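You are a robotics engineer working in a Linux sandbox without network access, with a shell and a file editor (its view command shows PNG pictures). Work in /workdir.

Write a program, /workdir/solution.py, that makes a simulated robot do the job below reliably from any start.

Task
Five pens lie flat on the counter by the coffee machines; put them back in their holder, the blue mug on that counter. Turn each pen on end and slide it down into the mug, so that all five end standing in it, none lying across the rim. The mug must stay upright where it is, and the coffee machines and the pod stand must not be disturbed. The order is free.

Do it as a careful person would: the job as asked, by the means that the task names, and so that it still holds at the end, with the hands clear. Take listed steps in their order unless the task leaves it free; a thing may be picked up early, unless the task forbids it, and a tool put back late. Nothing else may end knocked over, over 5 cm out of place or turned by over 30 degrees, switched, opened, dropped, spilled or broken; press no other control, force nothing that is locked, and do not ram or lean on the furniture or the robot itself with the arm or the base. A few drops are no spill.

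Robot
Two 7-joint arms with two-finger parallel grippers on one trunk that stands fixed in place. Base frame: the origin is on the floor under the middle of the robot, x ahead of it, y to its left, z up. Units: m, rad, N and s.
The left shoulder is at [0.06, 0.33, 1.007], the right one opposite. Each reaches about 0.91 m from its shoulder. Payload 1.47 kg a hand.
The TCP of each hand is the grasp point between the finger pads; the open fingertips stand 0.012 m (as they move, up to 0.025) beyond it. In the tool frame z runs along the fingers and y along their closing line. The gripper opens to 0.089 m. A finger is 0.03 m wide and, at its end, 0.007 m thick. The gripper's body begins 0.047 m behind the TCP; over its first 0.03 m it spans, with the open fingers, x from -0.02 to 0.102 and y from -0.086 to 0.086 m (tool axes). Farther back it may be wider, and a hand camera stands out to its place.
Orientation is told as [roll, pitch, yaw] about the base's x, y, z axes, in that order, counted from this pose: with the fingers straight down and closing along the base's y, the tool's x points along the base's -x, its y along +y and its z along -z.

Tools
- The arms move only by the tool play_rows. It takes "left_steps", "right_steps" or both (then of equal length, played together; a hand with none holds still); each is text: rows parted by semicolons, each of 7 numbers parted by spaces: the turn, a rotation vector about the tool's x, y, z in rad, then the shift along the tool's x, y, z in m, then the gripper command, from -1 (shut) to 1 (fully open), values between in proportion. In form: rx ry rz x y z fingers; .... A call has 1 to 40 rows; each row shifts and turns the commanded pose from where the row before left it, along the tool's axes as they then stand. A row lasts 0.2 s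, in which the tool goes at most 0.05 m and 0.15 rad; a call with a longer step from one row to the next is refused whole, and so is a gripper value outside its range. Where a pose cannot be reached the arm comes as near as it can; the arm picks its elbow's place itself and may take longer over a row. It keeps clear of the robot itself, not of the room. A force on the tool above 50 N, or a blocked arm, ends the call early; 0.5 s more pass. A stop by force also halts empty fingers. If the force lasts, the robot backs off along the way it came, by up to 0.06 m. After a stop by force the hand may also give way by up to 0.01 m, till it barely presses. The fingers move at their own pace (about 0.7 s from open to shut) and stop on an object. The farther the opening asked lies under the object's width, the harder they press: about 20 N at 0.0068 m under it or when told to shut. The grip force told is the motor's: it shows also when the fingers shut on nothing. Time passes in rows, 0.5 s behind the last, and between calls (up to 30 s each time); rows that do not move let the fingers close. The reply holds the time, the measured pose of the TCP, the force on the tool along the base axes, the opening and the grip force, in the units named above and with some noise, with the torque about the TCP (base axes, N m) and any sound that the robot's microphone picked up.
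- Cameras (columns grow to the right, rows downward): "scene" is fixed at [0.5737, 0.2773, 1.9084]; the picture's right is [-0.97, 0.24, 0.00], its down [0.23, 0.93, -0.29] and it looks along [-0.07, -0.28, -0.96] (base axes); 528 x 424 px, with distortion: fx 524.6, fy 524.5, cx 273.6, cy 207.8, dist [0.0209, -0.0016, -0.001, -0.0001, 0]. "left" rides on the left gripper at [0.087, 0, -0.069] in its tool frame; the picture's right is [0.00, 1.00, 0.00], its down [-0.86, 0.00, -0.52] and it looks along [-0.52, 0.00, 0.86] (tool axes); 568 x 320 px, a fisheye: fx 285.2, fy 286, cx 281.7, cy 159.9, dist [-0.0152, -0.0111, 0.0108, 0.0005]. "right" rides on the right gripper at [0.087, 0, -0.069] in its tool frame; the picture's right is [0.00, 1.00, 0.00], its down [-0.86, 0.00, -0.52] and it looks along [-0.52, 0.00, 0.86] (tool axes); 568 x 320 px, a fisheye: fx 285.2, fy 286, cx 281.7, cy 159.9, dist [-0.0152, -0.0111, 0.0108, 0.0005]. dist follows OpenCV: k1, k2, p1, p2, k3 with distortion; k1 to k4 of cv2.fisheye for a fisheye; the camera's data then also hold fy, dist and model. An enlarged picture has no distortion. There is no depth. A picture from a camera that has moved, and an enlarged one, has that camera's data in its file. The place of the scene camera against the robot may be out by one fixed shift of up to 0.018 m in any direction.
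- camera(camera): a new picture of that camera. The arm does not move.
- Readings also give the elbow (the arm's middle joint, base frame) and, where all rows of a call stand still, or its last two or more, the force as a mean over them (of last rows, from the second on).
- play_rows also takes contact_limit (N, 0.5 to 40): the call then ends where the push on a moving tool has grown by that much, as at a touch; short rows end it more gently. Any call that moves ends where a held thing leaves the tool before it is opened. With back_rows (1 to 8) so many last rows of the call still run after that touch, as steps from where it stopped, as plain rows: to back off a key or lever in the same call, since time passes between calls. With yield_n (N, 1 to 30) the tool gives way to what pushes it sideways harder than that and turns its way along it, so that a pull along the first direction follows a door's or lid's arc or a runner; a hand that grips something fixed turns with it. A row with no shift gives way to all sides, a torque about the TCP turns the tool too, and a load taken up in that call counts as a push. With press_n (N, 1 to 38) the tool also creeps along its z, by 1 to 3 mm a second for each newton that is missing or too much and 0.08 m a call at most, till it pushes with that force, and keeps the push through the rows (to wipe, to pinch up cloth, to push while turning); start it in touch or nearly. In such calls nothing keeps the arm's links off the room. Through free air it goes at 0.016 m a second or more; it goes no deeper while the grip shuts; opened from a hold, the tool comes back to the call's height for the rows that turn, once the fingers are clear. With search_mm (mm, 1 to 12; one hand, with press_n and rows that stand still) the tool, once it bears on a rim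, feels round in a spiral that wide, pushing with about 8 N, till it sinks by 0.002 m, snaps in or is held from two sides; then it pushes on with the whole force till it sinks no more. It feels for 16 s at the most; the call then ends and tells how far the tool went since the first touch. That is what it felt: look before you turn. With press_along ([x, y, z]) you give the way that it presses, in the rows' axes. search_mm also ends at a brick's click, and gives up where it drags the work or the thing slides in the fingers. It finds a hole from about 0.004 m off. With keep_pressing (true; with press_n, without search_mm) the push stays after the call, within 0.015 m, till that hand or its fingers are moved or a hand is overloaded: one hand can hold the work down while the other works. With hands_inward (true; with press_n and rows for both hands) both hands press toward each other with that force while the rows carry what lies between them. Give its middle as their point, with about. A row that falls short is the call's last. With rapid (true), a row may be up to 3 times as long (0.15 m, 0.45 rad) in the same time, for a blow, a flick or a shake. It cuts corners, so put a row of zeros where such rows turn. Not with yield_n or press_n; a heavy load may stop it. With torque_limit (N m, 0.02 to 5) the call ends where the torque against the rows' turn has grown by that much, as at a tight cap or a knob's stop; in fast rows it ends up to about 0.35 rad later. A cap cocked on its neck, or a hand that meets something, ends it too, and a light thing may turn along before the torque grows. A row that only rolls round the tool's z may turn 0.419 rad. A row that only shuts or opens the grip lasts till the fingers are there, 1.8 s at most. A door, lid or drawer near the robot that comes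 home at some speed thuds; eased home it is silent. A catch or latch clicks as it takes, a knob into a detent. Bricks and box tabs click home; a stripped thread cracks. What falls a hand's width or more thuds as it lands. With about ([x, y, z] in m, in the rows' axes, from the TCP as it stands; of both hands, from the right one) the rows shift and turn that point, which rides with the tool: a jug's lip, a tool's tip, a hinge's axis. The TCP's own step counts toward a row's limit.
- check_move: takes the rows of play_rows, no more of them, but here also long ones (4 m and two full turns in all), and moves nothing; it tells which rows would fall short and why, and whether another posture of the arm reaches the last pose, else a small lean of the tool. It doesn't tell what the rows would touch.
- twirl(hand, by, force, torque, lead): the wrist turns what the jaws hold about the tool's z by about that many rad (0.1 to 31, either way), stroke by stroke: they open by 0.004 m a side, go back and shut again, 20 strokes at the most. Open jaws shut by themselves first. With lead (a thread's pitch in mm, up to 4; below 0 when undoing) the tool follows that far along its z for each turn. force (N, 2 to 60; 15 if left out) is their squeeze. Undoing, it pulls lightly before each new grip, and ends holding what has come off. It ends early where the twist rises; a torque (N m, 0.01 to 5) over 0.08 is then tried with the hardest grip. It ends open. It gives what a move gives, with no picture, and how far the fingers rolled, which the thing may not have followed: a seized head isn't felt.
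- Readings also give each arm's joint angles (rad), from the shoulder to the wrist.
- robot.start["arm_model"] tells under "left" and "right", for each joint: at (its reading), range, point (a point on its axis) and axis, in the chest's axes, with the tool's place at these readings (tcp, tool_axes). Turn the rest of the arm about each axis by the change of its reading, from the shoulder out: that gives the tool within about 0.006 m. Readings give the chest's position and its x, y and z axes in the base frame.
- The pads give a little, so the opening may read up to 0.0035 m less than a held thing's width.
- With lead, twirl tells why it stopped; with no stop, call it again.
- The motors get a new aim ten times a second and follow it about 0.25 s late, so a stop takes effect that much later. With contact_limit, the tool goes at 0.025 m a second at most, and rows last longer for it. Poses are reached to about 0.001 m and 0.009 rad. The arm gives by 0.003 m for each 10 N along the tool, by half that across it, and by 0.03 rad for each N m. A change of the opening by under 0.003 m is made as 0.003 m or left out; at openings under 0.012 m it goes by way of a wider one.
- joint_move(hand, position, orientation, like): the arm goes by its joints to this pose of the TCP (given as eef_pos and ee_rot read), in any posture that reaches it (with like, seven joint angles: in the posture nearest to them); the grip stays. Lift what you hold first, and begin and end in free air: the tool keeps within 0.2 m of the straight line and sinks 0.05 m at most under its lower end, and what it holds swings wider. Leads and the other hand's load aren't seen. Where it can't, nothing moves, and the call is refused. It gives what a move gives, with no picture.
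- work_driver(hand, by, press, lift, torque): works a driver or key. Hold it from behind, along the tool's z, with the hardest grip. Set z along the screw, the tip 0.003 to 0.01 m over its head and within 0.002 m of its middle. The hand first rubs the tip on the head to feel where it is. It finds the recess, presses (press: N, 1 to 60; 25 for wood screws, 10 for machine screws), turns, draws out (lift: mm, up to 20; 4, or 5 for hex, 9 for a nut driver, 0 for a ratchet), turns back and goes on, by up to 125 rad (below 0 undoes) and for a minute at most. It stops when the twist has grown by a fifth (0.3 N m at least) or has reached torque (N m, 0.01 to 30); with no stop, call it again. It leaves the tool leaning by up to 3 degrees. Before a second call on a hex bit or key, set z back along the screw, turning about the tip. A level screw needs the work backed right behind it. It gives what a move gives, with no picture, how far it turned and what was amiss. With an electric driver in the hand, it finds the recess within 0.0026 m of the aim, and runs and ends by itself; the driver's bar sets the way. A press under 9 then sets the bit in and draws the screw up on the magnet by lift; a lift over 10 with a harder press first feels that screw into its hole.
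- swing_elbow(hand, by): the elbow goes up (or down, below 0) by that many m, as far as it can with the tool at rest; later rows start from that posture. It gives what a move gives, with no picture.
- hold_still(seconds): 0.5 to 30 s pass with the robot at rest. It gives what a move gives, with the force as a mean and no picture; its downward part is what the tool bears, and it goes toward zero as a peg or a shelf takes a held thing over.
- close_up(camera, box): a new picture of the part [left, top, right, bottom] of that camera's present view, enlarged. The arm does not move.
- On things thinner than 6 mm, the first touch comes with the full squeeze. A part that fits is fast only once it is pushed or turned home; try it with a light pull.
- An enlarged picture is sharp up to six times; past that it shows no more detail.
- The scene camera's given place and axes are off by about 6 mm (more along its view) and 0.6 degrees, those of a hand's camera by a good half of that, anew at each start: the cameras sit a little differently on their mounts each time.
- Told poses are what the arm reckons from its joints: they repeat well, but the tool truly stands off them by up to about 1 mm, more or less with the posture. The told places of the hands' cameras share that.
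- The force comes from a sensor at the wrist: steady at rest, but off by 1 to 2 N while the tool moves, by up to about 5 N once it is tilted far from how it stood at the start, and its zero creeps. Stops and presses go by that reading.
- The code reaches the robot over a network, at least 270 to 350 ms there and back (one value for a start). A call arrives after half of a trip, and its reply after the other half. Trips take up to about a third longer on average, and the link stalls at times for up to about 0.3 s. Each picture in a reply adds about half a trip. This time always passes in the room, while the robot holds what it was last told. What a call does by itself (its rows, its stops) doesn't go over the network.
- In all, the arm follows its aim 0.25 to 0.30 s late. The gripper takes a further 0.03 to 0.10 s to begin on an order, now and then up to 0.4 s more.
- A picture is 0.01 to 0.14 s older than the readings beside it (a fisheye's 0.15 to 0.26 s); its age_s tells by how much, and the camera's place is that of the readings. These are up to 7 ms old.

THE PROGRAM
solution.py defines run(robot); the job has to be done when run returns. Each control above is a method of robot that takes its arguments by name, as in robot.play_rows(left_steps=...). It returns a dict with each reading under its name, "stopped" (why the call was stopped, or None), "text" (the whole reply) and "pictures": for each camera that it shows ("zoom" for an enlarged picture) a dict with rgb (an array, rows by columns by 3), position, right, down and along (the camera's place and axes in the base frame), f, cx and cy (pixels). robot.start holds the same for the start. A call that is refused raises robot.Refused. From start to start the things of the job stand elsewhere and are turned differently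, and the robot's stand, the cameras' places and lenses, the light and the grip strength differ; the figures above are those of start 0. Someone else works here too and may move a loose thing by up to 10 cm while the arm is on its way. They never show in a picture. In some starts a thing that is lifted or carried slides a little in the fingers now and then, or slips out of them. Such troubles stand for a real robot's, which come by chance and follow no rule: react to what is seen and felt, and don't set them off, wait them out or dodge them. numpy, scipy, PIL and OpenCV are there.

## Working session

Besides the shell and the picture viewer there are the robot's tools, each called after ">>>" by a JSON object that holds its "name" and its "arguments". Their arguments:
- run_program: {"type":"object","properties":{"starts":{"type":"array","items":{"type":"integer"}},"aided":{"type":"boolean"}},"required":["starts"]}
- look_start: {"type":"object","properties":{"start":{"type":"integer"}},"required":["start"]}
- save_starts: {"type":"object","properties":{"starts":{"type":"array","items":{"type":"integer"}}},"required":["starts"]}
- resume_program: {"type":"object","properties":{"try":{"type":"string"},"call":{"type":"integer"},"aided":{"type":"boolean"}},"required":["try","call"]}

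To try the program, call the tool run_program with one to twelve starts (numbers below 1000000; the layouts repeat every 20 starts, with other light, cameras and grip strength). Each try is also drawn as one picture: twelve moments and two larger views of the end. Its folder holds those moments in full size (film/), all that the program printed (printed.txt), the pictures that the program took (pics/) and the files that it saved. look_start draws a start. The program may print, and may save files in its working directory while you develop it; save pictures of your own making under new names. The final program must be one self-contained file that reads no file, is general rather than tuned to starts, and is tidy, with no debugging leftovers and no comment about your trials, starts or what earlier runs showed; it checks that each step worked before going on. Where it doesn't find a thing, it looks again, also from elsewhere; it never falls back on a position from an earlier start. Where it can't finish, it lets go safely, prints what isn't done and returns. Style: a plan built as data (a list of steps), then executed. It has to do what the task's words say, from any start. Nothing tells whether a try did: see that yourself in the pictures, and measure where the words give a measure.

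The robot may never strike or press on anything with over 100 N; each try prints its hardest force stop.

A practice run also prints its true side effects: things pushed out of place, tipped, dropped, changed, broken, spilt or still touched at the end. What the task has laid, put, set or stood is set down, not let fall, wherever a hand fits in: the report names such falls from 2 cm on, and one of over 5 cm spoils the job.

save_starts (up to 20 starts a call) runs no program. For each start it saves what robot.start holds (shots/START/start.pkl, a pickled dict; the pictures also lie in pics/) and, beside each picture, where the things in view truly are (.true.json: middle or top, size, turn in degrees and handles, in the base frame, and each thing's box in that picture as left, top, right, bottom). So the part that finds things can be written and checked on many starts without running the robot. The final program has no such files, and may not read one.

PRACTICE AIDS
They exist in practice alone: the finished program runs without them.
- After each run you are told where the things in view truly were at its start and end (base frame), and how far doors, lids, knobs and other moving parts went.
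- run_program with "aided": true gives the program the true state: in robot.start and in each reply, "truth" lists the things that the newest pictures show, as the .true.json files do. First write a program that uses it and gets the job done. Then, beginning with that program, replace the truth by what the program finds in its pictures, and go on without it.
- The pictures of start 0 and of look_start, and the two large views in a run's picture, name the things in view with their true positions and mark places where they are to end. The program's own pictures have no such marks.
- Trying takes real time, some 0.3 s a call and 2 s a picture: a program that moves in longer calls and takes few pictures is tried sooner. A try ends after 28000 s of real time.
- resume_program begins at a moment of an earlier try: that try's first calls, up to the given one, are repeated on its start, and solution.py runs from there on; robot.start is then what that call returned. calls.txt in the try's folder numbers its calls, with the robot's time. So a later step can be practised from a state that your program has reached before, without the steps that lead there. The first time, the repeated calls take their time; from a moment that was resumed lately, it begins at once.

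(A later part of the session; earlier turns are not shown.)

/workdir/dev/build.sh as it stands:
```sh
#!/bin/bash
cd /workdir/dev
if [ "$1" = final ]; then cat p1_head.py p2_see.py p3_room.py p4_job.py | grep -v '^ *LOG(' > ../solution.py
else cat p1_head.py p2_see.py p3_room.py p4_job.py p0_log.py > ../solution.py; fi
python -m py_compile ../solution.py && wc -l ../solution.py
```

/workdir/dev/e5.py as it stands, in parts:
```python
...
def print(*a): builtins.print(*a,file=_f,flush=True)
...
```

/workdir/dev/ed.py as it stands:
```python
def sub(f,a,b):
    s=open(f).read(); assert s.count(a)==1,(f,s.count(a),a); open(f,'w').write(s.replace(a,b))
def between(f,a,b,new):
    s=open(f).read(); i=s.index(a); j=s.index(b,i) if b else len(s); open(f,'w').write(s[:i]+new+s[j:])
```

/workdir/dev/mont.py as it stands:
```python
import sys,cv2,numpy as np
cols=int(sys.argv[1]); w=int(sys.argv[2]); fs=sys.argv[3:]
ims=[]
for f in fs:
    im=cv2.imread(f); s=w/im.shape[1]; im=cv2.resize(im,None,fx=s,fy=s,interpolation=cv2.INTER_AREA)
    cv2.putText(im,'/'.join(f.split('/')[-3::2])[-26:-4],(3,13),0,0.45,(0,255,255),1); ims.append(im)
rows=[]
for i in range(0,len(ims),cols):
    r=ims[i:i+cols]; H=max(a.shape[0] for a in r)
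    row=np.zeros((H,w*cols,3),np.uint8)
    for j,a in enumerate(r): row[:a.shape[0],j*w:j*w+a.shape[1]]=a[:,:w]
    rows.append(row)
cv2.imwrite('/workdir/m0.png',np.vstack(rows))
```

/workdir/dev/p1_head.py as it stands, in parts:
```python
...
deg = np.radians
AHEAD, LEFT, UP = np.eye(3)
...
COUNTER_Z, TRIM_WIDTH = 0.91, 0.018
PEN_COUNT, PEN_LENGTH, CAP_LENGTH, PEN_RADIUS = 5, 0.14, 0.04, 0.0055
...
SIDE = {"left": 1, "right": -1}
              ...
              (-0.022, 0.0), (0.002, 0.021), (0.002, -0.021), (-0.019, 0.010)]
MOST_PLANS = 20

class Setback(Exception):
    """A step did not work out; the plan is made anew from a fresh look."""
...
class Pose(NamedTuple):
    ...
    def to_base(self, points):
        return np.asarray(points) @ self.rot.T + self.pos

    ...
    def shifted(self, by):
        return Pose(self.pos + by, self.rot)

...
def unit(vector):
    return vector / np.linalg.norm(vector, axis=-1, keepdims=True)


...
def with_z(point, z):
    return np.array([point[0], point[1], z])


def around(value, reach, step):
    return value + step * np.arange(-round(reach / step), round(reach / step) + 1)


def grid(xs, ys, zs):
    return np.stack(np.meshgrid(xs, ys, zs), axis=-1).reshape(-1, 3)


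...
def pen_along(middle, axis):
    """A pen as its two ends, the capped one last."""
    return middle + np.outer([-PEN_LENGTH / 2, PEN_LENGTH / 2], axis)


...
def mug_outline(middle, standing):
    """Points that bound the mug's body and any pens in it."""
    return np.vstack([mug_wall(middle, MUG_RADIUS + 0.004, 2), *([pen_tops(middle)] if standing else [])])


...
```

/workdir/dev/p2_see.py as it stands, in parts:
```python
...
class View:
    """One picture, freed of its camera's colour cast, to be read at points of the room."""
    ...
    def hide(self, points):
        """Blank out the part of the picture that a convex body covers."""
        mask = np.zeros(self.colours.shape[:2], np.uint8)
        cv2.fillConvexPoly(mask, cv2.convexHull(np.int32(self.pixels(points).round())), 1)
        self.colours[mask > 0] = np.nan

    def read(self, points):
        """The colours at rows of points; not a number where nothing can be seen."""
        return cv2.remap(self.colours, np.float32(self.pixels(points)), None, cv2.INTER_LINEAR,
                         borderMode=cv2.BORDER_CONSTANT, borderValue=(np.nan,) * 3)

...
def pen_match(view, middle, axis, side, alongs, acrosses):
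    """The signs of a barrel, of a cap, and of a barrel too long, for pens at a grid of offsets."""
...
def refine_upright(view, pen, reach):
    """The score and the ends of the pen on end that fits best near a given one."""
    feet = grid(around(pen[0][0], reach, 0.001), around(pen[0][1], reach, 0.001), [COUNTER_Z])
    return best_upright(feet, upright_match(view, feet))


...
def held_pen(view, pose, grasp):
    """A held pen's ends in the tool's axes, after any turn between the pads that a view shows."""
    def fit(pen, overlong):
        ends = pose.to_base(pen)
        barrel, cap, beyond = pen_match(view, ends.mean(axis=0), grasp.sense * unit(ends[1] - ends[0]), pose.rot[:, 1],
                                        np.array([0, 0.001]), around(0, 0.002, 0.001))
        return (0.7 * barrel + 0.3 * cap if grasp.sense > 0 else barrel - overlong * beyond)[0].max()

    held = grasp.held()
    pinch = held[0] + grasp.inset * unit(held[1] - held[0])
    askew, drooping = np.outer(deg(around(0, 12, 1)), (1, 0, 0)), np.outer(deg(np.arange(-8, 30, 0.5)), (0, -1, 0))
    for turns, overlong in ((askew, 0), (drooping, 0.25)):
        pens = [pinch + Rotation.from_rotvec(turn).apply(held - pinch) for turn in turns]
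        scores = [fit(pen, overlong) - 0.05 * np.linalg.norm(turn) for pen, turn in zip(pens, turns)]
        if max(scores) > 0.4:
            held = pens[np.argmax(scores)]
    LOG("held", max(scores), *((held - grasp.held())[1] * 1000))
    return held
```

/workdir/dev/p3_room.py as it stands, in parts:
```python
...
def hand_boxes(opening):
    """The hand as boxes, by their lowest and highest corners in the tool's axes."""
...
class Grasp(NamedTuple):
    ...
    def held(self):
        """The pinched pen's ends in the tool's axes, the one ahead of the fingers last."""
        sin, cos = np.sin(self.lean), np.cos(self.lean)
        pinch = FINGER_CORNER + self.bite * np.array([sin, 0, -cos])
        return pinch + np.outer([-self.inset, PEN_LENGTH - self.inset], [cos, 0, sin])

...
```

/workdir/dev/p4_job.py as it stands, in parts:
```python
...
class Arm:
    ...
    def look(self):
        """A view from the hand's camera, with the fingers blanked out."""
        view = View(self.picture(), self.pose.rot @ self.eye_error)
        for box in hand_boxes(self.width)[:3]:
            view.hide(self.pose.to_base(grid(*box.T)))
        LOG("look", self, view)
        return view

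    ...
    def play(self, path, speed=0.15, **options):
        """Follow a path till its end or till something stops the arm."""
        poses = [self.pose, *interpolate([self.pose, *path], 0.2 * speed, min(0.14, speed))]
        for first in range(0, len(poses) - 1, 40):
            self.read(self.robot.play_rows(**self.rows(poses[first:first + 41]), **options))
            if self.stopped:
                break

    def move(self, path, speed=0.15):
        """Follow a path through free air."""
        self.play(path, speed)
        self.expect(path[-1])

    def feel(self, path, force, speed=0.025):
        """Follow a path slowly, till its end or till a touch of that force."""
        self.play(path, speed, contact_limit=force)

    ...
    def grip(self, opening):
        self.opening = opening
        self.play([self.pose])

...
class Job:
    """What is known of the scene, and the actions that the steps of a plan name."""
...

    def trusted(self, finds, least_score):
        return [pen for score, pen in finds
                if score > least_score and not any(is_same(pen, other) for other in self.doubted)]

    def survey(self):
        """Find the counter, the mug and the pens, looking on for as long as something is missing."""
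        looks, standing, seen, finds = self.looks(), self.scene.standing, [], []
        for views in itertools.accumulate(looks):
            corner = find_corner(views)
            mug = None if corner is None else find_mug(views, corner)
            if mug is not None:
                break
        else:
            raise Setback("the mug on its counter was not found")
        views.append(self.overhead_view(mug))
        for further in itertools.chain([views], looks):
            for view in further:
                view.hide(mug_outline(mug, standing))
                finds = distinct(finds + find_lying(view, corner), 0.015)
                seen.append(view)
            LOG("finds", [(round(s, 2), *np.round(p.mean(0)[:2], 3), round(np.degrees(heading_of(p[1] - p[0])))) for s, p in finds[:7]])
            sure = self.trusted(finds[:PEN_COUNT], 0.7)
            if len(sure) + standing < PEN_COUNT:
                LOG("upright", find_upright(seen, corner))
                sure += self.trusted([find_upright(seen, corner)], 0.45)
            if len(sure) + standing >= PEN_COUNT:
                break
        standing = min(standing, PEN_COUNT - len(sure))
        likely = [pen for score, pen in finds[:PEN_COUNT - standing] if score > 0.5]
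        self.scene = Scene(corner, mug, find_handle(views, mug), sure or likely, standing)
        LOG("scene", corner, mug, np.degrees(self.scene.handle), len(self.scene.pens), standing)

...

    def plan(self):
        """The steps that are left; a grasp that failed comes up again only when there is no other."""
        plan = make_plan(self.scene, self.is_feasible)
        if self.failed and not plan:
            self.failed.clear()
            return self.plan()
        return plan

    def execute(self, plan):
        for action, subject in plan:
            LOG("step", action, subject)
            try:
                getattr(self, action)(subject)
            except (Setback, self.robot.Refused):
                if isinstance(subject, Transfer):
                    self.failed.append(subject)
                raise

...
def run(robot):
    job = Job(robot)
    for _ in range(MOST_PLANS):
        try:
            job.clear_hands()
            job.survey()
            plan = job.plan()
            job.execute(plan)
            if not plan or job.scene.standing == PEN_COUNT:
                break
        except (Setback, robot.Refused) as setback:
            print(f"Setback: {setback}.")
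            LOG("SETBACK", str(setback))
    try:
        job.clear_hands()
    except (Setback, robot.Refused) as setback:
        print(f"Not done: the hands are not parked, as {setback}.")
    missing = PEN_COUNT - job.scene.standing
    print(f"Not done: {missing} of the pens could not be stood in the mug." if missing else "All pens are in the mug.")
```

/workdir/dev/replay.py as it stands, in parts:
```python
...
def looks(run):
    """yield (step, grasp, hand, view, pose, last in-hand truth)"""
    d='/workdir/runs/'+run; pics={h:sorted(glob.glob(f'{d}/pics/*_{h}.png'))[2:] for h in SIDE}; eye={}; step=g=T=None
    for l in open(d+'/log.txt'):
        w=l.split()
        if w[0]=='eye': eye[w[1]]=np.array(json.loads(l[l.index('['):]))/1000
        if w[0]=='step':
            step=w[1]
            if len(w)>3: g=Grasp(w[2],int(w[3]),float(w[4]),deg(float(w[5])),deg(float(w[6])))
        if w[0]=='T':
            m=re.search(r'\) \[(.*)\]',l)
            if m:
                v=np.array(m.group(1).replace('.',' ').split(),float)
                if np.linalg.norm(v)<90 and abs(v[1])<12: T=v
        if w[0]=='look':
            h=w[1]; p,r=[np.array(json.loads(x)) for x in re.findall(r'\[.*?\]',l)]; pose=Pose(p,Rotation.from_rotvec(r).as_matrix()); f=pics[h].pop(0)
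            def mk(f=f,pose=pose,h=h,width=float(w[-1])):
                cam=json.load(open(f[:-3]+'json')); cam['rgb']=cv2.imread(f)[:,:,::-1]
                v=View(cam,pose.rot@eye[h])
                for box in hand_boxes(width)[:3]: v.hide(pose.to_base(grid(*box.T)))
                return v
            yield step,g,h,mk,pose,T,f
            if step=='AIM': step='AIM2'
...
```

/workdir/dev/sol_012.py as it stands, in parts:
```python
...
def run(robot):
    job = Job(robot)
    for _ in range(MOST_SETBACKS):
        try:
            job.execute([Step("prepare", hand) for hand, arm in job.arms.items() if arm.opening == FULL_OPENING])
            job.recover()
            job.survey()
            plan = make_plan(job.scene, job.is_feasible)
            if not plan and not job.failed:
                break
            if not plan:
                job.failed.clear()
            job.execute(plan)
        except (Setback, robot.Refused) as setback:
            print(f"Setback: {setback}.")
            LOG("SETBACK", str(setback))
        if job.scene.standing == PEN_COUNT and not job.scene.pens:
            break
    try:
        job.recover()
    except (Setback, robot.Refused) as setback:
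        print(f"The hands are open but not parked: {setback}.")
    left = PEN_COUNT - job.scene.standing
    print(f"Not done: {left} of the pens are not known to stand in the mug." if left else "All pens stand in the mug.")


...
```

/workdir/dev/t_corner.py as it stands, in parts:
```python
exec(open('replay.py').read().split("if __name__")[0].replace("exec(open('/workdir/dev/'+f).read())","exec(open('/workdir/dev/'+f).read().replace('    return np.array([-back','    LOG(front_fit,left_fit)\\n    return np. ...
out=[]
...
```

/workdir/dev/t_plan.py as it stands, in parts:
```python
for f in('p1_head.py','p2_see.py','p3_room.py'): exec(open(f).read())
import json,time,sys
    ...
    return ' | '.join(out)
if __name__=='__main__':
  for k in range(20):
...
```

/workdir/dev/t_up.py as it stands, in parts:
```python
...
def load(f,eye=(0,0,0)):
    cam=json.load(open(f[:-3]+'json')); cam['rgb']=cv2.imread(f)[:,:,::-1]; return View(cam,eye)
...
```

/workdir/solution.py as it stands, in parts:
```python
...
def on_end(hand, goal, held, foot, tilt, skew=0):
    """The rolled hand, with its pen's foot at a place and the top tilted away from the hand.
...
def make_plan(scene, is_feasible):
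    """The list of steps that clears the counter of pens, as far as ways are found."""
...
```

```bash
cd /workdir/runs; for d in 015_start61 015_start64 015_start68; do echo == $d; python - $d <<'E'
import sys,re
T={}
for l in open(sys.argv[1]+'/log.txt'):
    w=l.split()
    if w[0]=='T':
        m=re.match(r'\s*T (.*?) \((.*?)\)',l); v=[float(x) for x in m.group(2).split(',')]; T[m.group(1)]=v
    if w[0]=='SETBACK':
        print(l.strip()[:60], [(k,v) for k,v in T.items() if 'pen' in k and v[2]>0.97 and (v[4]<2 or v[4]>178 or abs(v[4]-90)<2)][-1:])
    if w[0]=='upright': print('   up',w[1][1:],w[2:4],'capdown' if float(w[4][:-2])>1 else 'capup')
    if w[0]=='finds': print('   finds',re.findall(r'\((\d\.\d\d)',l))
    if w[0]=='sight': print('   sight',l.strip()[6:60])
    if w[0] in('held',): print('   ',l.strip()[:60])
    if w[0]=='gap': print('    gap',w[3])
    if w[0]=='step' and w[1] in('REACH','CLASP'): print('  ',' '.join(w[1:10]))
E
done | cut -c1-150 | awk '/REACH/{printf "\n%s",$0; next} /sight/{printf " s%s",$2; next} /CLASP/{printf " CLASP"; next} /held/{printf " h%s/%.0f,%.0f",$2,$3,$4; next} /gap/{printf " g%.0f",$2; next} /finds/{next} {printf "\n%s",$0}'
```

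```text
== 015_start61
   REACH left 1 0.018 45 0 [0.7331, 0.2434, 0.9155] s0.942 s0.861 h0.954/-2,-2
SETBACK INJECTED upright []
   REACH right -1 0.018 45 0 [0.623, -0.219, 0.9155] s0.951 s0.918 h1.034/-3,-2 g-1
   REACH left 1 0.018 45 0 [0.734, 0.1835, 0.9155] s0.982 s0.783 h0.800/6,5
SETBACK INJECTED upright []
   REACH right -1 0.018 45 0 [0.624, -0.1585, 0.9155] s0.932 s0.969 h0.958/-53,-2
SETBACK INJECTED upright []
   REACH right 1 0.018 45 0 [0.7859, -0.1411, 0.9155] s0.948 s0.884 h0.888/-8,0
SETBACK INJECTED upright []
   REACH right -1 0.018 45 0 [0.7941, -0.1274, 0.9155] s0.926 s0.940 h1.028/-2,0 g1
   REACH left -1 0.018 40 -15 [0.7598, 0.2223, 0.9155] s0.919 s0.923 h0.974/-4,-1 g-3
   REACH left -1 0.010 45 0 [0.723, 0.1483, 0.9155] s0.944
   REACH left -1 0.018 45 0 [0.686, 0.18, 0.9155] s0.950 s0.975 h0.946/-2,2 g-0
   REACH left 1 0.018 45 0 [0.735, 0.1235, 0.9155] s0.969 s0.766 h0.934/0,3 g1
== 015_start64
   REACH right -1 0.018 45 0 [0.572, -0.2685, 0.9155] s0.950 s0.916 h0.883/-53,0
SETBACK INJECTED upright []
   REACH right 1 0.018 45 0 [0.734, -0.1895, 0.9155] s0.975 s0.799 h0.893/-2,-3 g3
   REACH left 1 0.018 45 0 [0.681, 0.1905, 0.9155] s0.928 s0.841 h0.945/-2,2
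SETBACK INJECTED upright []
   REACH right -1 0.018 45 0 [0.573, -0.2065, 0.9155] s0.911 s0.968 h0.888/-54,-2
SETBACK INJECTED upright []
   REACH right 1 0.018 45 0 [0.7372, -0.1878, 0.9155] s0.937 s0.821 h0.812/-19,0
SETBACK INJECTED upright []
   REACH right -1 0.018 45 0 [0.7415, -0.1645, 0.9155] s0.907 s0.909 h1.066/-2,0 g2
   REACH left 1 0.018 45 0 [0.687, 0.1326, 0.9155] s0.975 s0.746 h0.919/-2,0 g2
   REACH left 1 0.018 45 0 [0.685, 0.079, 0.9155] s0.855 s0.587 h0.908/-4,2 g1
   up 0.194 ['[[0.761,', '0.224,'] capup
   up 0.220 ['[[0.761,', '0.221,'] capup
   up 0.220 ['[[0.761,', '0.221,'] capup
   up 0.220 ['[[0.761,', '0.221,'] capup
   up 0.447 ['[[0.53,', '-0.277,'] capup
SETBACK things do not lie as planned []
   up 0.203 ['[[0.764,', '0.223,'] capup
   up 0.205 ['[[0.767,', '0.247,'] capup
   up 0.205 ['[[0.767,', '0.247,'] capup
   REACH left -1 0.018 45 0 [0.6565, 0.0116, 0.9155] s0.661 s0.845 h0.974/0,0 g-0
== 015_start68
   REACH left 1 0.018 45 0 [0.686, 0.241, 0.9155] s0.921 s0.681 h0.963/-5,0
SETBACK INJECTED upright []
   up 0.698 ['[[0.67,', '0.148,'] capdown
   REACH left 1 0.018 45 0 [0.67, 0.148, 0.98] s0.865 s0.861 CLASP h0.873/-4,2 g1
   REACH right -1 0.018 45 0 [0.574, -0.2156, 0.9155] s0.930 s0.896 h1.001/-4,0 g1
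   REACH left 1 0.018 45 0 [0.686, 0.181, 0.9155] s0.972 s0.839 h0.958/-2,2
SETBACK INJECTED upright []
   up 0.792 ['[[0.67,', '0.151,'] capdown
   REACH left 1 0.018 45 0 [0.67, 0.151, 0.98] s0.903 s0.849 CLASP h0.908/-1,0 g1
   REACH left 1 0.018 45 0 [0.686, 0.1205, 0.9155] s0.956 s0.715 h0.956/-3,0
SETBACK INJECTED upright [('red pen', [0.67, 0.152, 0.98, -96.0, 179.0])]
   up 0.634 ['[[0.67,', '0.148,'] capdown
   REACH left 1 0.018 45 0 [0.67, 0.148, 0.98] s0.898 s0.803 CLASP h0.908/-1,2 g2
   REACH right -1 0.018 45 0 [0.575, -0.1555, 0.9155] s0.893 s0.963 h0.777/-2,0
SETBACK INJECTED upright []
   REACH right 1 0.018 45 0 [0.7366, -0.1264, 0.9155] s0.931 s0.835 h0.895/-6,0 g0
```

```bash
cd /workdir/dev; cat > t_droop.py <<'E'
exec(open('replay.py').read().split("if __name__")[0])
import sys
def curve(view,pose,grasp,held):
    def fit(pen, overlong):
        ends = pose.to_base(pen)
        barrel, cap, beyond = pen_match(view, ends.mean(axis=0), grasp.sense * unit(ends[1] - ends[0]), pose.rot[:, 1], np.array([0, 0.001]), around(0, 0.002, 0.001))
        return (0.7 * barrel + 0.3 * cap if grasp.sense > 0 else barrel - overlong * beyond)[0].max()
    h=grasp.held(); pinch = h[0] + grasp.inset * unit(h[1] - h[0])
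    a=np.arcsin(unit(held[1]-held[0])[1]); h=pinch+Rotation.from_rotvec([-a*1.414,0,0]).apply(h-pinch)
    return np.array([fit(pinch + Rotation.from_rotvec([0,-deg(t),0]).apply(h - pinch),0.25)-0.05*abs(deg(t)) for t in range(-8,30,2)])
for run in sys.argv[1:]:
    for step,g,h,mk,pose,T,f in looks(run):
        if step in('AIM','CARRY') and g.sense<0:
            v=mk(); r=held_pen(v,pose,g); c=curve(v,pose,g,r)
            print(run[4:],f[-13:-4],step,'d%.0f'%last[2],'T%.0f'%(T-g.held().mean(0)*1000)[0],'near %.2f far %.2f'%(c[2:8].max(),c[10:].max()))
E
python t_droop.py 015_start61 015_start64 $(cd ../runs; ls -d 011* ) 2>&1 | paste - - 
```

```text
start61 066_right AIM d-3 T-2 near 1.03 far 0.86	start61 124_right CARRY d-53 T-1 near 0.64 far 0.94
start61 /133_left CARRY d0 T0 near 0.04 far 0.04	start61 134_right CARRY d0 T0 near 0.03 far -0.06
start61 181_right AIM d-2 T-1 near 0.99 far 0.88	start61 /206_left AIM d-4 T-3 near 0.97 far 0.78
start61 /249_left AIM d-2 T-3 near 0.93 far 0.77	start64 031_right CARRY d-53 T0 near 0.70 far 0.87
start64 /042_left CARRY d0 T-1 near 0.07 far -0.00	start64 043_right CARRY d0 T-1 near 0.09 far 0.17
start64 123_right CARRY d-54 T0 near 0.63 far 0.85	start64 /132_left CARRY d0 T-1 near 0.15 far 0.11
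start64 133_right CARRY d0 T-1 near 0.09 far 0.17	start64 178_right AIM d-2 T0 near 1.05 far 0.74
start64 /278_left AIM d0 T-2 near 0.97 far 0.82	start25 032_right AIM d-2 T0 near 1.04 far 0.74
start25 062_right AIM d-1 T-1 near 1.06 far 0.82	start27 089_right AIM d-2 T-1 near 0.92 far 0.85
start27 117_right AIM d-2 T-2 near 1.00 far 0.91	start28 /082_left CARRY d0 T-1 near -0.13 far -0.10
start28 083_right CARRY d0 T-1 near -0.10 far -0.03	start28 /158_left CARRY d0 T-40 near -0.06 far -0.06
start28 159_right CARRY d0 T-40 near -0.11 far -0.03	start28 175_right AIM d-1 T-0 near 0.99 far 0.80
start28 199_right AIM d-4 T1 near 0.99 far 0.83	start30 079_right AIM d-2 T-2 near 1.02 far 0.91
start30 131_right AIM d-4 T-3 near 1.01 far 0.86	start36 131_right AIM d-5 T-1 near 0.95 far 0.82
start36 156_right AIM d-5 T-2 near 1.01 far 0.85	start37 061_right AIM d-9 T-4 near 1.00 far 0.83
start37 117_right AIM d-4 T-2 near 0.99 far 0.87	start38 063_right AIM d1 T1 near 0.96 far 0.75
start38 119_right AIM d0 T0 near 1.00 far 0.89	start39 090_right AIM d4 T0 near 0.92 far 0.73
start39 /120_left CARRY d0 T-40 near 0.02 far -0.06	start39 121_right CARRY d0 T-40 near -0.07 far -0.11
start39 /142_left CARRY d0 T-42 near 0.01 far -0.06	start39 143_right CARRY d0 T-42 near -0.08 far -0.11
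start39 160_right AIM d3 T-3 near 0.93 far 0.72	
```

```bash
cd /workdir/dev; grep -h '^held' ../runs/0*/log.txt | awk '{printf "%.0f ",$3} END{print ""}' | tr ' ' '\n' | sort -n | uniq -c | tr '\n' ' '; echo; python replay.py $(cd ../runs; ls -d 011* 010_start0 010_start4) | tr '|' '\n' | grep -o 'e(.*)' | sort | uniq -c | tr '\n' ' '; sed -i 's/fit(pen, overlong) - 0.05 \* np.linalg.norm(turn)/fit(pen, overlong) - 0.2 * np.linalg.norm(turn)/' p2_see.py; echo; echo; python replay.py $(cd ../runs; ls -d 011* 010_start0 010_start4) | tr '|' '\n' | grep -o 'e(.*)' | sort | uniq -c | tr '\n' ' '
```

```text
      1 -54       2 -53       1 -19       1 -12       2 -9       4 -8       6 -6       8 -5      11 -4       5 -3      25 -2      11 -1       1        1 -0      20 0      17 1      24 2       2 3      11 4       1 5       3 6       1 8 
      1 e(-0,-0)       5 e(-0,-1)       1 e(-0,-3)       1 e(-0,1)       2 e(-0,3)       1 e(-0,4)       1 e(-1,-0)       4 e(-1,-1)       2 e(-1,-2)       3 e(-1,-3)       3 e(-1,0)       1 e(-1,1)       1 e(-1,2)       1 e(-2,-3)       2 e(-2,1)       1 e(-3,-4)       1 e(0,-0)       3 e(0,-2)       1 e(0,0)       2 e(0,1)       2 e(0,2)       1 e(0,3)       1 e(1,-0)       1 e(1,-1)       1 e(1,-2)       1 e(1,-4)       1 e(1,0)       1 e(1,1)       1 e(1,2)       1 e(2,-3)       1 e(2,0)       1 e(4,-3) 

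      1 e(-0,-0)       5 e(-0,-1)       1 e(-0,-3)       1 e(-0,1)       2 e(-0,3)       1 e(-1,-0)       4 e(-1,-1)       2 e(-1,-2)       3 e(-1,-3)       3 e(-1,0)       1 e(-1,1)       1 e(-1,2)       1 e(-2,-3)       1 e(-2,-5)       2 e(-2,1)       2 e(0,-0)       3 e(0,-2)       2 e(0,1)       2 e(0,2)       1 e(0,3)       1 e(0,4)       1 e(1,-1)       1 e(1,-2)       1 e(1,-4)       2 e(1,0)       1 e(1,1)       1 e(1,2)       1 e(2,-4)       1 e(2,0)       1 e(4,-3) 
```

```bash
cd /workdir/dev; python - <<'E'
exec(open('ed.py').read())
between('p4_job.py','    def plan(self):','    def execute(','''    def forget_setbacks(self):
        """Let failed grasps and doubted pens come up again; whether there were any."""
        had_any = bool(self.failed)
        self.failed, self.doubted = [], []
        return had_any

''')
sub('p4_job.py','''            plan = job.plan()
            job.execute(plan)
            if not plan or job.scene.standing == PEN_COUNT:
                break
''','''            plan = make_plan(job.scene, job.is_feasible)
            job.execute(plan)
            if job.scene.standing == PEN_COUNT or not (plan or job.forget_setbacks()):
                break
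''')
sub('p4_job.py','''        likely = [pen for score, pen in finds[:PEN_COUNT - standing] if score > 0.5]
''','''        likely = self.trusted(finds, 0.5)[:PEN_COUNT - standing]
''')
sub('p1_head.py','MOST_PLANS = 20','MOST_PLANS = 25')
sub('p4_job.py','''    def trusted(self, finds, least_score):
''','''    def trusted(self, finds, least_score):
        """Of scored pens, those that score well enough and have not been doubted."""
''')
E
sed -n '/def survey/,/def is_feasible/p' p4_job.py
cat > inject.py <<'E'

_carry = Job.carry
_n = dict(carry=0)
def carry(self, t):
    if len(t.carry) != 4:
        return _carry(self, t)
    _n['carry'] += 1
    if _n['carry'] > 6:
        return _carry(self, t)
    arm = self.arms[t.grasp.hand]
    _carry(self, t)
    held = held_pen(arm.look(), arm.pose, t.grasp)
    foot = arm.pose.to_base(held[1])
    arm.move([on_end(arm.hand, self.scene.mug, held, with_z(foot, COUNTER_Z + 0.02), 0)], 0.1)
    arm.feel([arm.pose.shifted(-0.03 * UP)], 2.5, 0.012)
    arm.play([arm.pose.shifted(0.002 * UP)])
    arm.grip(0.03)
    raise Setback('INJECTED upright')
Job.carry = carry
E
cat > upbrief.sh <<'E'
for d in "$@"; do echo == $d; python - $d <<'F'
import sys,re
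for l in open(sys.argv[1]+'/log.txt'):
    w=l.split()
    if w[0]=='SETBACK': print(' |',' '.join(w[1:5]),end='')
    if w[0]=='upright': print(' up',w[1][1:5],w[2][2:],w[3],'down' if float(w[4][:-2])>1 else 'up',end='')
    if w[0]=='sight': print(' s'+w[1][:4],end='')
    if w[0]=='held': print(' h%s/%.0f,%.0f'%(w[1][:4],float(w[2]),float(w[3])),end='')
    if w[0]=='gap': print(' g%.0f'%float(w[3]),end='')
    if w[0]=='step' and w[1]=='REACH': print('\n',' '.join(w[2:10]),end='')
    if w[0]=='step' and w[1]=='CLASP': print(' CLASP',end='')
F
echo; done
E
./build.sh; cat inject.py >> ../solution.py
```

```text
    def survey(self):
        """Find the counter, the mug and the pens, looking on for as long as something is missing."""
        looks, standing, seen, finds = self.looks(), self.scene.standing, [], []
        for views in itertools.accumulate(looks):
            corner = find_corner(views)
            mug = None if corner is None else find_mug(views, corner)
            if mug is not None:
                break
        else:
            raise Setback("the mug on its counter was not found")
        views.append(self.overhead_view(mug))
        for further in itertools.chain([views], looks):
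            for view in further:
                view.hide(mug_outline(mug, standing))
                finds = distinct(finds + find_lying(view, corner), 0.015)
                seen.append(view)
            LOG("finds", [(round(s, 2), *np.round(p.mean(0)[:2], 3), round(np.degrees(heading_of(p[1] - p[0])))) for s, p in finds[:7]])
            sure = self.trusted(finds[:PEN_COUNT], 0.7)
            if len(sure) + standing < PEN_COUNT:
                LOG("upright", find_upright(seen, corner))
                sure += self.trusted([find_upright(seen, corner)], 0.45)
            if len(sure) + standing >= PEN_COUNT:
                break
        standing = min(standing, PEN_COUNT - len(sure))
        likely = self.trusted(finds, 0.5)[:PEN_COUNT - standing]
        self.scene = Scene(corner, mug, find_handle(views, mug), sure or likely, standing)
        LOG("scene", corner, mug, np.degrees(self.scene.handle), len(self.scene.pens), standing)

    def is_feasible(self, scene, transfer, last):
1077 ../solution.py
```

>>> {"name": "run_program", "arguments": {"starts": [62,63,66,79], "aided": true}}

```text
start 62: the program ran to its end; ended at 920 s after 389 calls; force stops 0; side effects: none; picture: runs/016_start62/film.png
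truly, at the start (base frame, m): blue pen middle [0.685, 0.29, 0.915], turned 90.0 degrees; blue mug middle [0.608, 0.07, 0.958], turned -178.0 degrees; black pen middle [0.685, 0.23, 0.915], turned 90.0 degrees; red pen middle [0.685, 0.17, 0.915], turned 90.0 degrees; blue pen middle [0.575, -0.108, 0.915], turned -90.0 degrees; black pen middle [0.575, -0.168, 0.915], turned -90.0 degrees; dishwasher cancel key middle [0.474, 0.114, 0.826], slid to -0.0 (shut 0.0, open 0.002); dishwasher start key middle [0.474, 0.044, 0.826], slid to -0.0 (shut 0.0, open 0.002)
truly, at the end (base frame, m): blue pen middle [0.638, 0.049, 0.983], turned 155.0 degrees; blue mug middle [0.608, 0.07, 0.958], turned -178.0 degrees; black pen middle [0.645, 0.069, 0.98], turned 80.0 degrees; red pen middle [0.637, 0.064, 0.983], turned -88.0 degrees; blue pen middle [0.639, 0.079, 0.977], turned 23.0 degrees; black pen middle [0.646, 0.057, 0.984], turned -23.0 degrees; dishwasher cancel key middle [0.474, 0.114, 0.826], slid to -0.0 (shut 0.0, open 0.002); dishwasher start key middle [0.474, 0.044, 0.826], slid to -0.0 (shut 0.0, open 0.002); glass carafe middle [0.838, 0.299, 1.008], turned 155.0 degrees; morning roast coffee pod middle [0.848, -0.077, 1.208], turned -148.0 degrees; morning roast coffee pod middle [0.848, -0.077, 1.147], turned -149.0 degrees
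truly, parts that move: dishwasher cancel key slides from 0 (shut) to 2 (open) mm: -0 at the start, -0 to -0 on the way, -0 at the end; dishwasher start key slides from 0 (shut) to 2 (open) mm: -0 at the start, -0 to -0 on the way, -0 at the end; carafe brewer lid turns from 0 (shut) to 75 (open) degrees: -0 at the start, -0 to -0 on the way, -0 at the end; carafe brewer sixteen oz key slides from 0 (shut) to 2 (open) mm: -0 at the start, -0 to -0 on the way, -0 at the end; carafe brewer twelve oz key slides from 0 (shut) to 2 (open) mm: -0 at the start, -0 to -0 on the way, -0 at the end; carafe brewer twenty-two oz key slides from 0 (shut) to 2 (open) mm: -0 at the start, -0 to -0 on the way, -0 at the end; pod brewer six oz key slides from 0 (shut) to 2 (open) mm: -0 at the start, -0 to -0 on the way, -0 at the end; pod brewer lid turns from 0 (shut) to 75 (open) degrees: -0 at the start, -0 to -0 on the way, -0 at the end
Setback: INJECTED upright.
Setback: INJECTED upright.
Setback: INJECTED upright.
Setback: INJECTED upright.
Setback: INJECTED upright.
Setback: a pen is not where it seemed to be.
Setback: a pen is not where it seemed to be.
Setback: things do not lie as planned.
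Setback: INJECTED upright.
Setback: a pen is not where it seemed to be.
Setback: the right arm did not get there (stopped in row 10 (right hand): the force on the tool changed by as much as was asked; the commanded pose now lies on the row's line, as far along as the tool got).
Setback: the right arm did not get there (out of reach).
All pens are in the mug.

start 63: the program ran to its end; ended at 709 s after 296 calls; force stops 0; side effects: none; picture: runs/016_start63/film.png
truly, at the start (base frame, m): blue pen middle [0.685, 0.24, 0.915], turned 90.0 degrees; blue mug middle [0.589, 0.013, 0.958], turned 72.0 degrees; black pen middle [0.685, 0.18, 0.915], turned 90.0 degrees; red pen middle [0.685, 0.12, 0.915], turned 90.0 degrees; blue pen middle [0.575, -0.158, 0.915], turned -90.0 degrees; black pen middle [0.575, -0.218, 0.915], turned -90.0 degrees; dishwasher start key middle [0.474, -0.006, 0.826], slid to -0.0 (shut 0.0, open 0.002)
truly, at the end (base frame, m): blue pen middle [0.602, 0.0, 0.98], turned -118.0 degrees; blue mug middle [0.589, 0.013, 0.958], turned 72.0 degrees; black pen middle [0.593, -0.025, 0.982], turned 179.0 degrees; red pen middle [0.589, 0.018, 0.981], turned -71.0 degrees; blue pen middle [0.59, 0.002, 0.976], turned 129.0 degrees; black pen middle [0.603, -0.018, 0.984], turned 122.0 degrees; morning roast coffee pod middle [0.848, -0.127, 1.208], turned -148.0 degrees; morning roast coffee pod middle [0.848, -0.127, 1.147], turned -149.0 degrees; dishwasher cancel key middle [0.474, 0.064, 0.826], slid to -0.0 (shut 0.0, open 0.002); glass carafe middle [0.838, 0.249, 1.008], turned 155.0 degrees; decaf coffee pod middle [0.889, -0.193, 1.208], turned 32.0 degrees
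truly, parts that move: dishwasher start key slides from 0 (shut) to 2 (open) mm: -0 at the start, -0 to -0 on the way, -0 at the end; dishwasher cancel key slides from 0 (shut) to 2 (open) mm: -0 at the start, -0 to -0 on the way, -0 at the end; carafe brewer lid turns from 0 (shut) to 75 (open) degrees: -0 at the start, -0 to -0 on the way, -0 at the end; carafe brewer sixteen oz key slides from 0 (shut) to 2 (open) mm: -0 at the start, -0 to -0 on the way, -0 at the end; carafe brewer twelve oz key slides from 0 (shut) to 2 (open) mm: -0 at the start, -0 to -0 on the way, -0 at the end; carafe brewer twenty-two oz key slides from 0 (shut) to 2 (open) mm: -0 at the start, -0 to -0 on the way, -0 at the end; pod brewer six oz key slides from 0 (shut) to 2 (open) mm: -0 at the start, -0 to -0 on the way, -0 at the end; pod brewer lid turns from 0 (shut) to 75 (open) degrees: -0 at the start, -0 to -0 on the way, -0 at the end
Setback: INJECTED upright.
Setback: INJECTED upright.
Setback: INJECTED upright.
Setback: INJECTED upright.
Setback: INJECTED upright.
Setback: INJECTED upright.
All pens are in the mug.

start 66: the program ran to its end; ended at 626 s after 267 calls; force stops 0; side effects: none; picture: runs/016_start66/film.png
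truly, at the start (base frame, m): blue pen middle [0.735, 0.19, 0.915], turned 90.0 degrees; blue mug middle [0.614, -0.024, 0.958], turned -108.0 degrees; black pen middle [0.735, 0.13, 0.915], turned 90.0 degrees; red pen middle [0.735, 0.07, 0.915], turned 90.0 degrees; blue pen middle [0.625, -0.208, 0.915], turned -90.0 degrees; black pen middle [0.625, -0.268, 0.915], turned -90.0 degrees
truly, at the end (base frame, m): blue pen middle [0.808, 0.154, 0.915], turned 51.0 degrees; blue mug middle [0.614, -0.024, 0.958], turned -108.0 degrees; black pen middle [0.641, -0.019, 0.984], turned -74.0 degrees; red pen middle [0.735, 0.07, 0.915], turned 90.0 degrees; blue pen middle [0.636, 0.001, 0.98], turned -139.0 degrees; black pen middle [0.63, -0.01, 0.976], turned 20.0 degrees; dishwasher start key middle [0.524, -0.056, 0.826], slid to -0.0 (shut 0.0, open 0.002)
truly, parts that move: dishwasher start key slides from 0 (shut) to 2 (open) mm: -0 at the start, -0 to -0 on the way, -0 at the end; dishwasher cancel key slides from 0 (shut) to 2 (open) mm: -0 at the start, -0 to -0 on the way, -0 at the end; pod carousel rack turns from 0 (shut) to 360 (open) degrees: -0 at the start, -0 to -0 on the way, -0 at the end; pod brewer ten oz key slides from 0 (shut) to 2 (open) mm: -0 at the start, -0 to -0 on the way, -0 at the end; pod brewer lid turns from 0 (shut) to 75 (open) degrees: -0 at the start, -0 to -0 on the way, -0 at the end; carafe brewer lid turns from 0 (shut) to 75 (open) degrees: -0 at the start, -0 to -0 on the way, -0 at the end; carafe brewer sixteen oz key slides from 0 (shut) to 2 (open) mm: -0 at the start, -0 to -0 on the way, -0 at the end; carafe brewer twenty-two oz key slides from 0 (shut) to 2 (open) mm: -0 at the start, -0 to -0 on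 the way, -0 at the end
Setback: INJECTED upright.
Setback: INJECTED upright.
Setback: INJECTED upright.
Setback: INJECTED upright.
Setback: INJECTED upright.
Setback: INJECTED upright.
Setback: things do not lie as planned.
Setback: the right arm did not get there (stopped in row 4 (right hand): the held thing left the tool; the commanded pose is now the measured one).
Not done: 2 of the pens could not be stood in the mug.

start 79: the program ran to its end; ended at 2133 s after 738 calls; force stops 0; side effects: pen on the floor; picture: runs/016_start79/film.png
truly, at the start (base frame, m): blue pen middle [0.685, 0.29, 0.915], turned 90.0 degrees; blue mug middle [0.582, 0.091, 0.958], turned 168.0 degrees; black pen middle [0.685, 0.23, 0.915], turned 90.0 degrees; red pen middle [0.685, 0.17, 0.915], turned 90.0 degrees; blue pen middle [0.575, -0.108, 0.915], turned -90.0 degrees; black pen middle [0.575, -0.168, 0.915], turned -90.0 degrees
truly, at the end (base frame, m): blue pen middle [0.254, 0.25, 0.005], turned -79.0 degrees; blue mug middle [0.582, 0.091, 0.958], turned 168.0 degrees; black pen middle [0.616, 0.099, 0.979], turned 46.0 degrees; red pen middle [0.606, 0.1, 0.98], turned -124.0 degrees; blue pen middle [0.616, 0.087, 0.985], turned 103.0 degrees; black pen middle [0.624, 0.079, 0.984], turned -39.0 degrees; dishwasher cancel key middle [0.474, 0.114, 0.826], slid to -0.0 (shut 0.0, open 0.002); dishwasher start key middle [0.474, 0.044, 0.826], slid to -0.0 (shut 0.0, open 0.002); glass carafe middle [0.838, 0.299, 1.008], turned 155.0 degrees; morning roast coffee pod middle [0.848, -0.077, 1.208], turned -148.0 degrees
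truly, parts that move: dishwasher cancel key slides from 0 (shut) to 2 (open) mm: -0 at the start, -0 to -0 on the way, -0 at the end; dishwasher start key slides from 0 (shut) to 2 (open) mm: -0 at the start, -0 to -0 on the way, -0 at the end; carafe brewer lid turns from 0 (shut) to 75 (open) degrees: -0 at the start, -0 to -0 on the way, -0 at the end; carafe brewer sixteen oz key slides from 0 (shut) to 2 (open) mm: -0 at the start, -0 to -0 on the way, -0 at the end; carafe brewer twelve oz key slides from 0 (shut) to 2 (open) mm: -0 at the start, -0 to -0 on the way, -0 at the end; carafe brewer twenty-two oz key slides from 0 (shut) to 2 (open) mm: -0 at the start, -0 to -0 on the way, -0 at the end; pod brewer six oz key slides from 0 (shut) to 2 (open) mm: -0 at the start, -0 to -0 on the way, -0 at the end; pod brewer lid turns from 0 (shut) to 75 (open) degrees: -0 at the start, -0 to -0 on the way, -0 at the end
Setback: INJECTED upright.
Setback: INJECTED upright.
Setback: INJECTED upright.
Setback: INJECTED upright.
Setback: INJECTED upright.
Setback: the left arm did not get there (stopped in row 6 (left hand): the held thing left the tool; the commanded pose is now the measured one).
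Setback: the left arm did not get there (stopped in row 19 (left hand): the force on the tool changed by as much as was asked; the commanded pose now lies on the row's line, as far along as the tool got).
Setback: the left arm did not get there (stopped in row 22 (left hand): the force on the tool changed by as much as was asked; the commanded pose now lies on the row's line, as far along as the tool got).
Setback: a finger came down on something.
Setback: the right arm did not get there (stopped in row 8 (right hand): the held thing left the tool; the commanded pose is now the measured one).
Setback: a pen is not where it seemed to be.
Setback: things do not lie as planned.
Setback: a pen is not where it seemed to be.
Setback: a pen is not where it seemed to be.
Setback: a pen is not where it seemed to be.
Setback: a pen is not where it seemed to be.
Setback: a pen is not where it seemed to be.
Setback: a pen is not where it seemed to be.
Setback: a pen is not where it seemed to be.
Setback: a pen is not where it seemed to be.
Setback: a pen is not where it seemed to be.
Setback: a pen is not where it seemed to be.
Not done: 1 of the pens could not be stood in the mug.
```

```bash
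cd /workdir/runs; bash ../dev/upbrief.sh 016_start62 016_start63 016_start66 016_start79 | sed 's/0.018 //; s/, 0.9155//; s/INJECTED upright/INJ/' | awk '{s=$0; n=gsub(/ up 0\.[0-3][0-9] [-0-9.]*, [-0-9.]*, (up|down)/,"",s); print substr(s,1,230), (n?"(+"n" weak)":"")}' | head -70
```

```text
== 016_start62 
 
 left 1 45 0 [0.684, 0.2885] s0.92 s0.82 h0.93/-1,-3 | INJ 
 left 1 45 0 [0.685, 0.23] s0.97 s0.72 h0.77/11,-3 | INJ 
 left -1 45 0 [0.68, 0.2178] s0.97 s0.97 h1.03/-2,0 | INJ 
 right -1 45 0 [0.575, -0.174] s0.95 s0.89 h1.01/-6,0 | INJ 
 right 1 45 0 [0.7306, -0.0402] s0.97 s0.82 h0.92/-5,-3 | INJ 
 left 1 45 0 [0.7036, 0.2086] s0 | a pen is not 
 right -1 45 0 [0.7119, -0.047] s0 | a pen is not up 0.86 0.672, 0.218, up 
 left -1 45 0 [0.672, 0.218, 0.98] s0.88 s0.94 CLASP h1.00/4,0 g1 up 0.62 0.672, -0.085, down | things do not lie up 0.61 0.672, -0.085, down 
 right 1 45 0 [0.672, -0.085, 0.98] s0.85 s0.74 CLASP h0.94/0,-3 g1 
 right -1 45 0 [0.577, -0.109] s0.94 s0.96 h1.01/-3,-3 | INJ 
 right 1 45 0 [0.7177, -0.0429] s0 | a pen is not up 0.43 0.675, -0.085, up up 0.43 0.675, -0.085, up up 0.87 0.678, -0.079, up 
 right -1 45 0 [0.678, -0.079, 0.98] s0.64 | the right arm did 
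 left 1 45 -15 [0.6841, 0.1686] s0.95 s0.82 h0.95/-2,0 g1 
 right 1 50 0 [0.676, -0.0102] s0.81 s0.77 h0.95/-4,-3 g77 | the right arm did 
 right 1 45 -15 [0.6767, -0.0102] s0.89 s0.82 h0.93/-4,-2 g1 
 left -1 0.070 55 -15 [0.7193, 0.2901] s0.55 
 left -1 45 0 [0.638, 0.246] s0.89 s0.95 h1.01/1,-3 g4 
== 016_start63 
 
 left 1 45 0 [0.681, 0.24] s0.90 s0.77 h0.90/-2,0 | INJ up 0.67 0.665, 0.147, down 
 left 1 45 0 [0.665, 0.147, 0.98] s0.87 s0.73 CLASP h0.88/-2,0 g1 
 right -1 45 0 [0.573, -0.2195] s0.95 s0.91 h0.93/-1,0 | INJ up 0.53 0.665, -0.153, up 
 right -1 45 0 [0.665, -0.153, 0.98] s0.64 s0.52 CLASP h1.04/4,-2 g1 
 left 1 45 0 [0.687, 0.1835] s0.96 s0.74 h0.90/1,0 | INJ 
 left 1 45 0 [0.5767, 0.1743] s0.95 s0.79 h0.91/-5,0 | INJ 
 right -1 45 0 [0.5739, -0.1565] s0.94 s0.96 h0.98/-3,0 | INJ up 0.81 0.668, -0.149, up (+2 weak)
 right -1 45 0 [0.668, -0.149, 0.98] s0.70 s0.44 CLASP h0.91/4,0 g1 
 left -1 0.010 55 0 [0.7197, 0.1026] s0.63 
 left -1 45 0 [0.634, 0.18] s0.96 s0.97 h0.96/1,-2 | INJ 
 left 1 45 -30 [0.687, 0.1255] s0.95 s0.94 h0.90/-2,2 g0 
 left 1 40 15 [0.7345, 0.1669] s0.97 s0.78 h0.89/-5,5 g2 
== 016_start66 
 
 right -1 45 0 [0.626, -0.268] s0.93 s0.91 h1.02/0,0 | INJ 
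 right -1 45 0 [0.626, -0.207] s0.92 s0.97 h1.02/-2,0 | INJ 
 right -1 45 0 [0.636, -0.196] s0.91 s0.94 h1.04/-7,0 | INJ 
 right 1 45 0 [0.7881, -0.1294] s0.92 s0.93 h0.89/-9,-3 | INJ 
 left 1 45 0 [0.735, 0.1875] s0.93 s0.69 h0.92/-9,2 | INJ 
 left 1 45 0 [0.733, 0.1335] s0.98 s0.80 h0.93/-5,3 | INJ 
 right -1 45 0 [0.7969, -0.1752] s0.88 s0.90 h0.98/-9,5 g0 up 0.70 0.715, 0.139, down | things do not lie up 0.72 0.715, 0.139, down 
 left 1 45 0 [0.715, 0.139, 0.98] s0.92 s0.69 CLASP h0.90/-2,3 g1 
 right 1 50 0 [0.7041, -0.0882] s0.95 s0.94 | the right arm did 
 right 1 45 -15 [0.7067, -0.09] s0.95 s0.92 h0.91/-9,2 g-1 
== 016_start79 
 
 left 1 45 0 [0.687, 0.29] s0.93 s0.71 h0.93/-3,0 | INJ 
 left 1 45 0 [0.687, 0.2325] s0.97 s0.76 h0.86/11,0 | INJ 
 right -1 45 0 [0.6473, 0.3198] s0.88 s0.97 h0.95/-5,2 | INJ 
 right -1 45 0 [0.5739, -0.1625] s0.94 s0.92 h0.94/-3,0 | INJ 
 left 1 45 0 [0.7352, -0.0595] s0.94 s0.84 h0.92/-9,0 | INJ 
 left -1 40 0 [0.6814, 0.3387] s0.91 s0.96 h1.03/-3,3 | the left arm did 
 left -1 45 15 [0.7246, 0.2318] s0.95 | the left arm did 
 left -1 40 15 [0.7245, 0.2313] s0.95 | the left arm did (+5 weak)
 left -1 50 15 [0.7236, 0.2319] s0.92 s0.98 h1.05/-6,0 g-2 (+5 weak)
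 right -1 0.095 45 0 [0.5771, -0.0682] s0.95 | a finger came down (+5 weak)
 right -1 45 0 [0.6481, -0.0343] s0.97 s0.81 | the right arm did up 0.47 0.533, -0.244, up (+4 weak)
 right -1 45 0 [0.533, -0.244, 0.98] s0.09 | a pen is not up 0.42 0.533, -0.244, up (+4 weak)
 right -1 40 0 [0.6436, -0.033] s0.96 s0.83 h0.91/1,3 g1 up 0.41 0.533, -0.25, up (+4 weak)
 right -1 45 0 [0.574, -0.1035] s0.93 s0.97 h0.91/6,2 g1 (+5 weak)
 left 1 0.120 45 -15 [0.687, 0.171] s0.96 up 0.40 0.533, -0.25, up (+4 weak)
 left 1 45 0 [0.634, 0.272] s0.97 s0.73 h0.94/-5,0 g-1 | things do not lie (+10 weak)
 left -1 45 0 [0.5437, 0.0914] s0.41 | a pen is not up 0.41 0.533, -0.25, up (+4 weak)
 right 1 45 0 [0.5325, -0.2176] s0 | a pen is not up 0.43 0.533, -0.247, up (+9 weak)
 left -1 50 0 [0.5434, 0.0896] s0.44 | a pen is not up 0.45 0.533, -0.25, up (+9 weak)
 right -1 45 0 [0.533, -0.25, 0.98] s0.14 | a pen is not up 0.40 0.533, -0.244, up (+4 weak)
 right -1 45 0 [0.533, -0.2398] s0 | a pen is not (+5 weak)
 left -1 50 0 [0.5438, 0.0907] s0.40 | a pen is not (+5 weak)
 right 1 45 0 [0.5319, -0.2356] s0 | a pen is not (+10 weak)
```

```bash
cd /workdir/dev; cat > uplib.py <<'E'
for f in('p1_head.py','p2_see.py','p3_room.py'): exec(open('/workdir/dev/'+f).read())
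import re,json,glob
def LOG(*a): pass
def events(run):
    """yield (step, upright-step?, hand, make view, file, truths, mug, standing)"""
    d='/workdir/runs/'+run; pics={h:sorted(glob.glob(f'{d}/pics/*_{h}.png'))[2:] for h in SIDE}; eye={}; step=None; T={}; up=False; mug=None; st=0; ends=None
    for l in open(d+'/log.txt'):
        w=l.split()
        if w[0]=='eye': eye[w[1]]=np.array(json.loads(l[l.index('['):]))/1000
        if w[0]=='scene': mug=np.array(json.loads(re.findall(r'\[.*?\]',l)[1])); st=int(w[-1])
        if w[0]=='SETBACK': step='SURVEY'
        if w[0]=='step':
            step=w[1]
            if step=='REACH': mid=np.array(json.loads(re.findall(r'\[.*?\]',l)[0])); up=mid[2]>0.95; sense=int(w[3]); k=0
        if w[0]=='T':
            m=re.match(r'\s*T (.*?) \((.*?)\)',l); T.setdefault(m.group(1),[]).append([float(x) for x in m.group(2).split(',')])
        if w[0]=='look':
            h=w[1]; p,r=[np.array(json.loads(x)) for x in re.findall(r'\[.*?\]',l)]; pose=Pose(p,Rotation.from_rotvec(r).as_matrix()); f=pics[h].pop(0)
            def mk(f=f,pose=pose,h=h,width=float(w[-1]),mug=mug,st=st):
                cam=json.load(open(f[:-3]+'json')); cam['rgb']=cv2.imread(f)[:,:,::-1]
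                v=View(cam,pose.rot@eye[h])
                for box in hand_boxes(width)[:3]: v.hide(pose.to_base(grid(*box.T)))
                if mug is not None: v.hide(mug_outline(mug,st))
                return v
            if step=='REACH' and up:
                c=[v for vs in T.values() for v in vs[-6:] if abs(v[2]-0.98)<0.002 and np.hypot(*(v[:2]-mid[:2]))<0.02]
                yield k,f,mk,mid,sense,(np.array(c[-1]) if c else None); k+=1
RUNS=['015_start68','016_start62','016_start63','016_start66']
if __name__=='__main__':
    fs=[]
    for run in RUNS:
        for k,f,mk,mid,sense,t in events(run):
            s,pen=refine_upright(mk(),pen_along(mid,-sense*UP),0.02)
            print(run,f[-13:],k,sense,'survey err',None if t is None else np.round((mid-t[:3])[:2]*1000),'score %.2f'%s,None if t is None else np.round((pen[0]-t[:3])[:2]*1000),pen[1][2]>1)
            if sense<0: fs.append(f)
    print(' '.join(fs))
E
python uplib.py
```

```text
015_start68 /052_left.png 0 1 survey err [ 1. -4.] score 0.86 [-2. -1.] False
015_start68 /056_left.png 1 1 survey err [ 1. -4.] score 0.86 [-1. -1.] False
015_start68 /136_left.png 0 1 survey err [-1. -1.] score 0.90 [-1.  0.] False
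015_start68 /139_left.png 1 1 survey err [-1. -1.] score 0.85 [0. 0.] False
015_start68 /184_left.png 0 1 survey err [-1. -3.] score 0.90 [-1.  0.] False
015_start68 /188_left.png 1 1 survey err [-1. -3.] score 0.80 [0. 1.] False
016_start62 /194_left.png 0 -1 survey err [2. 0.] score 0.88 [7. 3.] True
016_start62 /198_left.png 1 -1 survey err [2. 0.] score 0.95 [7. 0.] True
016_start62 225_right.png 0 1 survey err [ 2. -4.] score 0.86 [ 3. -2.] False
016_start62 229_right.png 1 1 survey err [ 2. -4.] score 0.74 [ 4. -1.] False
016_start62 294_right.png 0 -1 survey err [6. 1.] score 0.65 [15. -7.] True
016_start63 /052_left.png 0 1 survey err [0. 0.] score 0.87 [1. 0.] False
016_start63 /057_left.png 1 1 survey err [0. 0.] score 0.73 [ 2. -1.] False
016_start63 110_right.png 0 -1 survey err [ 2. -1.] score 0.65 [ 9. -6.] True
016_start63 114_right.png 1 -1 survey err [ 2. -1.] score 0.53 [12. -1.] True
016_start63 223_right.png 0 -1 survey err [3. 2.] score 0.70 [ 9. -8.] True
016_start63 226_right.png 1 -1 survey err [3. 2.] score 0.45 [ 7. -3.] True
016_start66 /233_left.png 0 1 survey err [-1. -2.] score 0.92 [1. 1.] False
016_start66 /237_left.png 1 1 survey err [-1. -2.] score 0.70 [5. 1.] False
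/workdir/runs/016_start62/pics/194_left.png /workdir/runs/016_start62/pics/198_left.png /workdir/runs/016_start62/pics/294_right.png /workdir/runs/016_start63/pics/110_right.png /workdir/runs/016_start63/pics/114_right.png /workdir/runs/016_start63/pics/223_right.png /workdir/runs/016_start63/pics/226_right.png
```

```bash
cd /workdir/runs; python ../dev/mont.py 2 568 016_start62/pics/194_left.png 016_start62/pics/294_right.png 016_start63/pics/110_right.png 016_start63/pics/114_right.png 016_start63/pics/052_left.png 016_start62/pics/198_left.png
```

```text
(no output)
```

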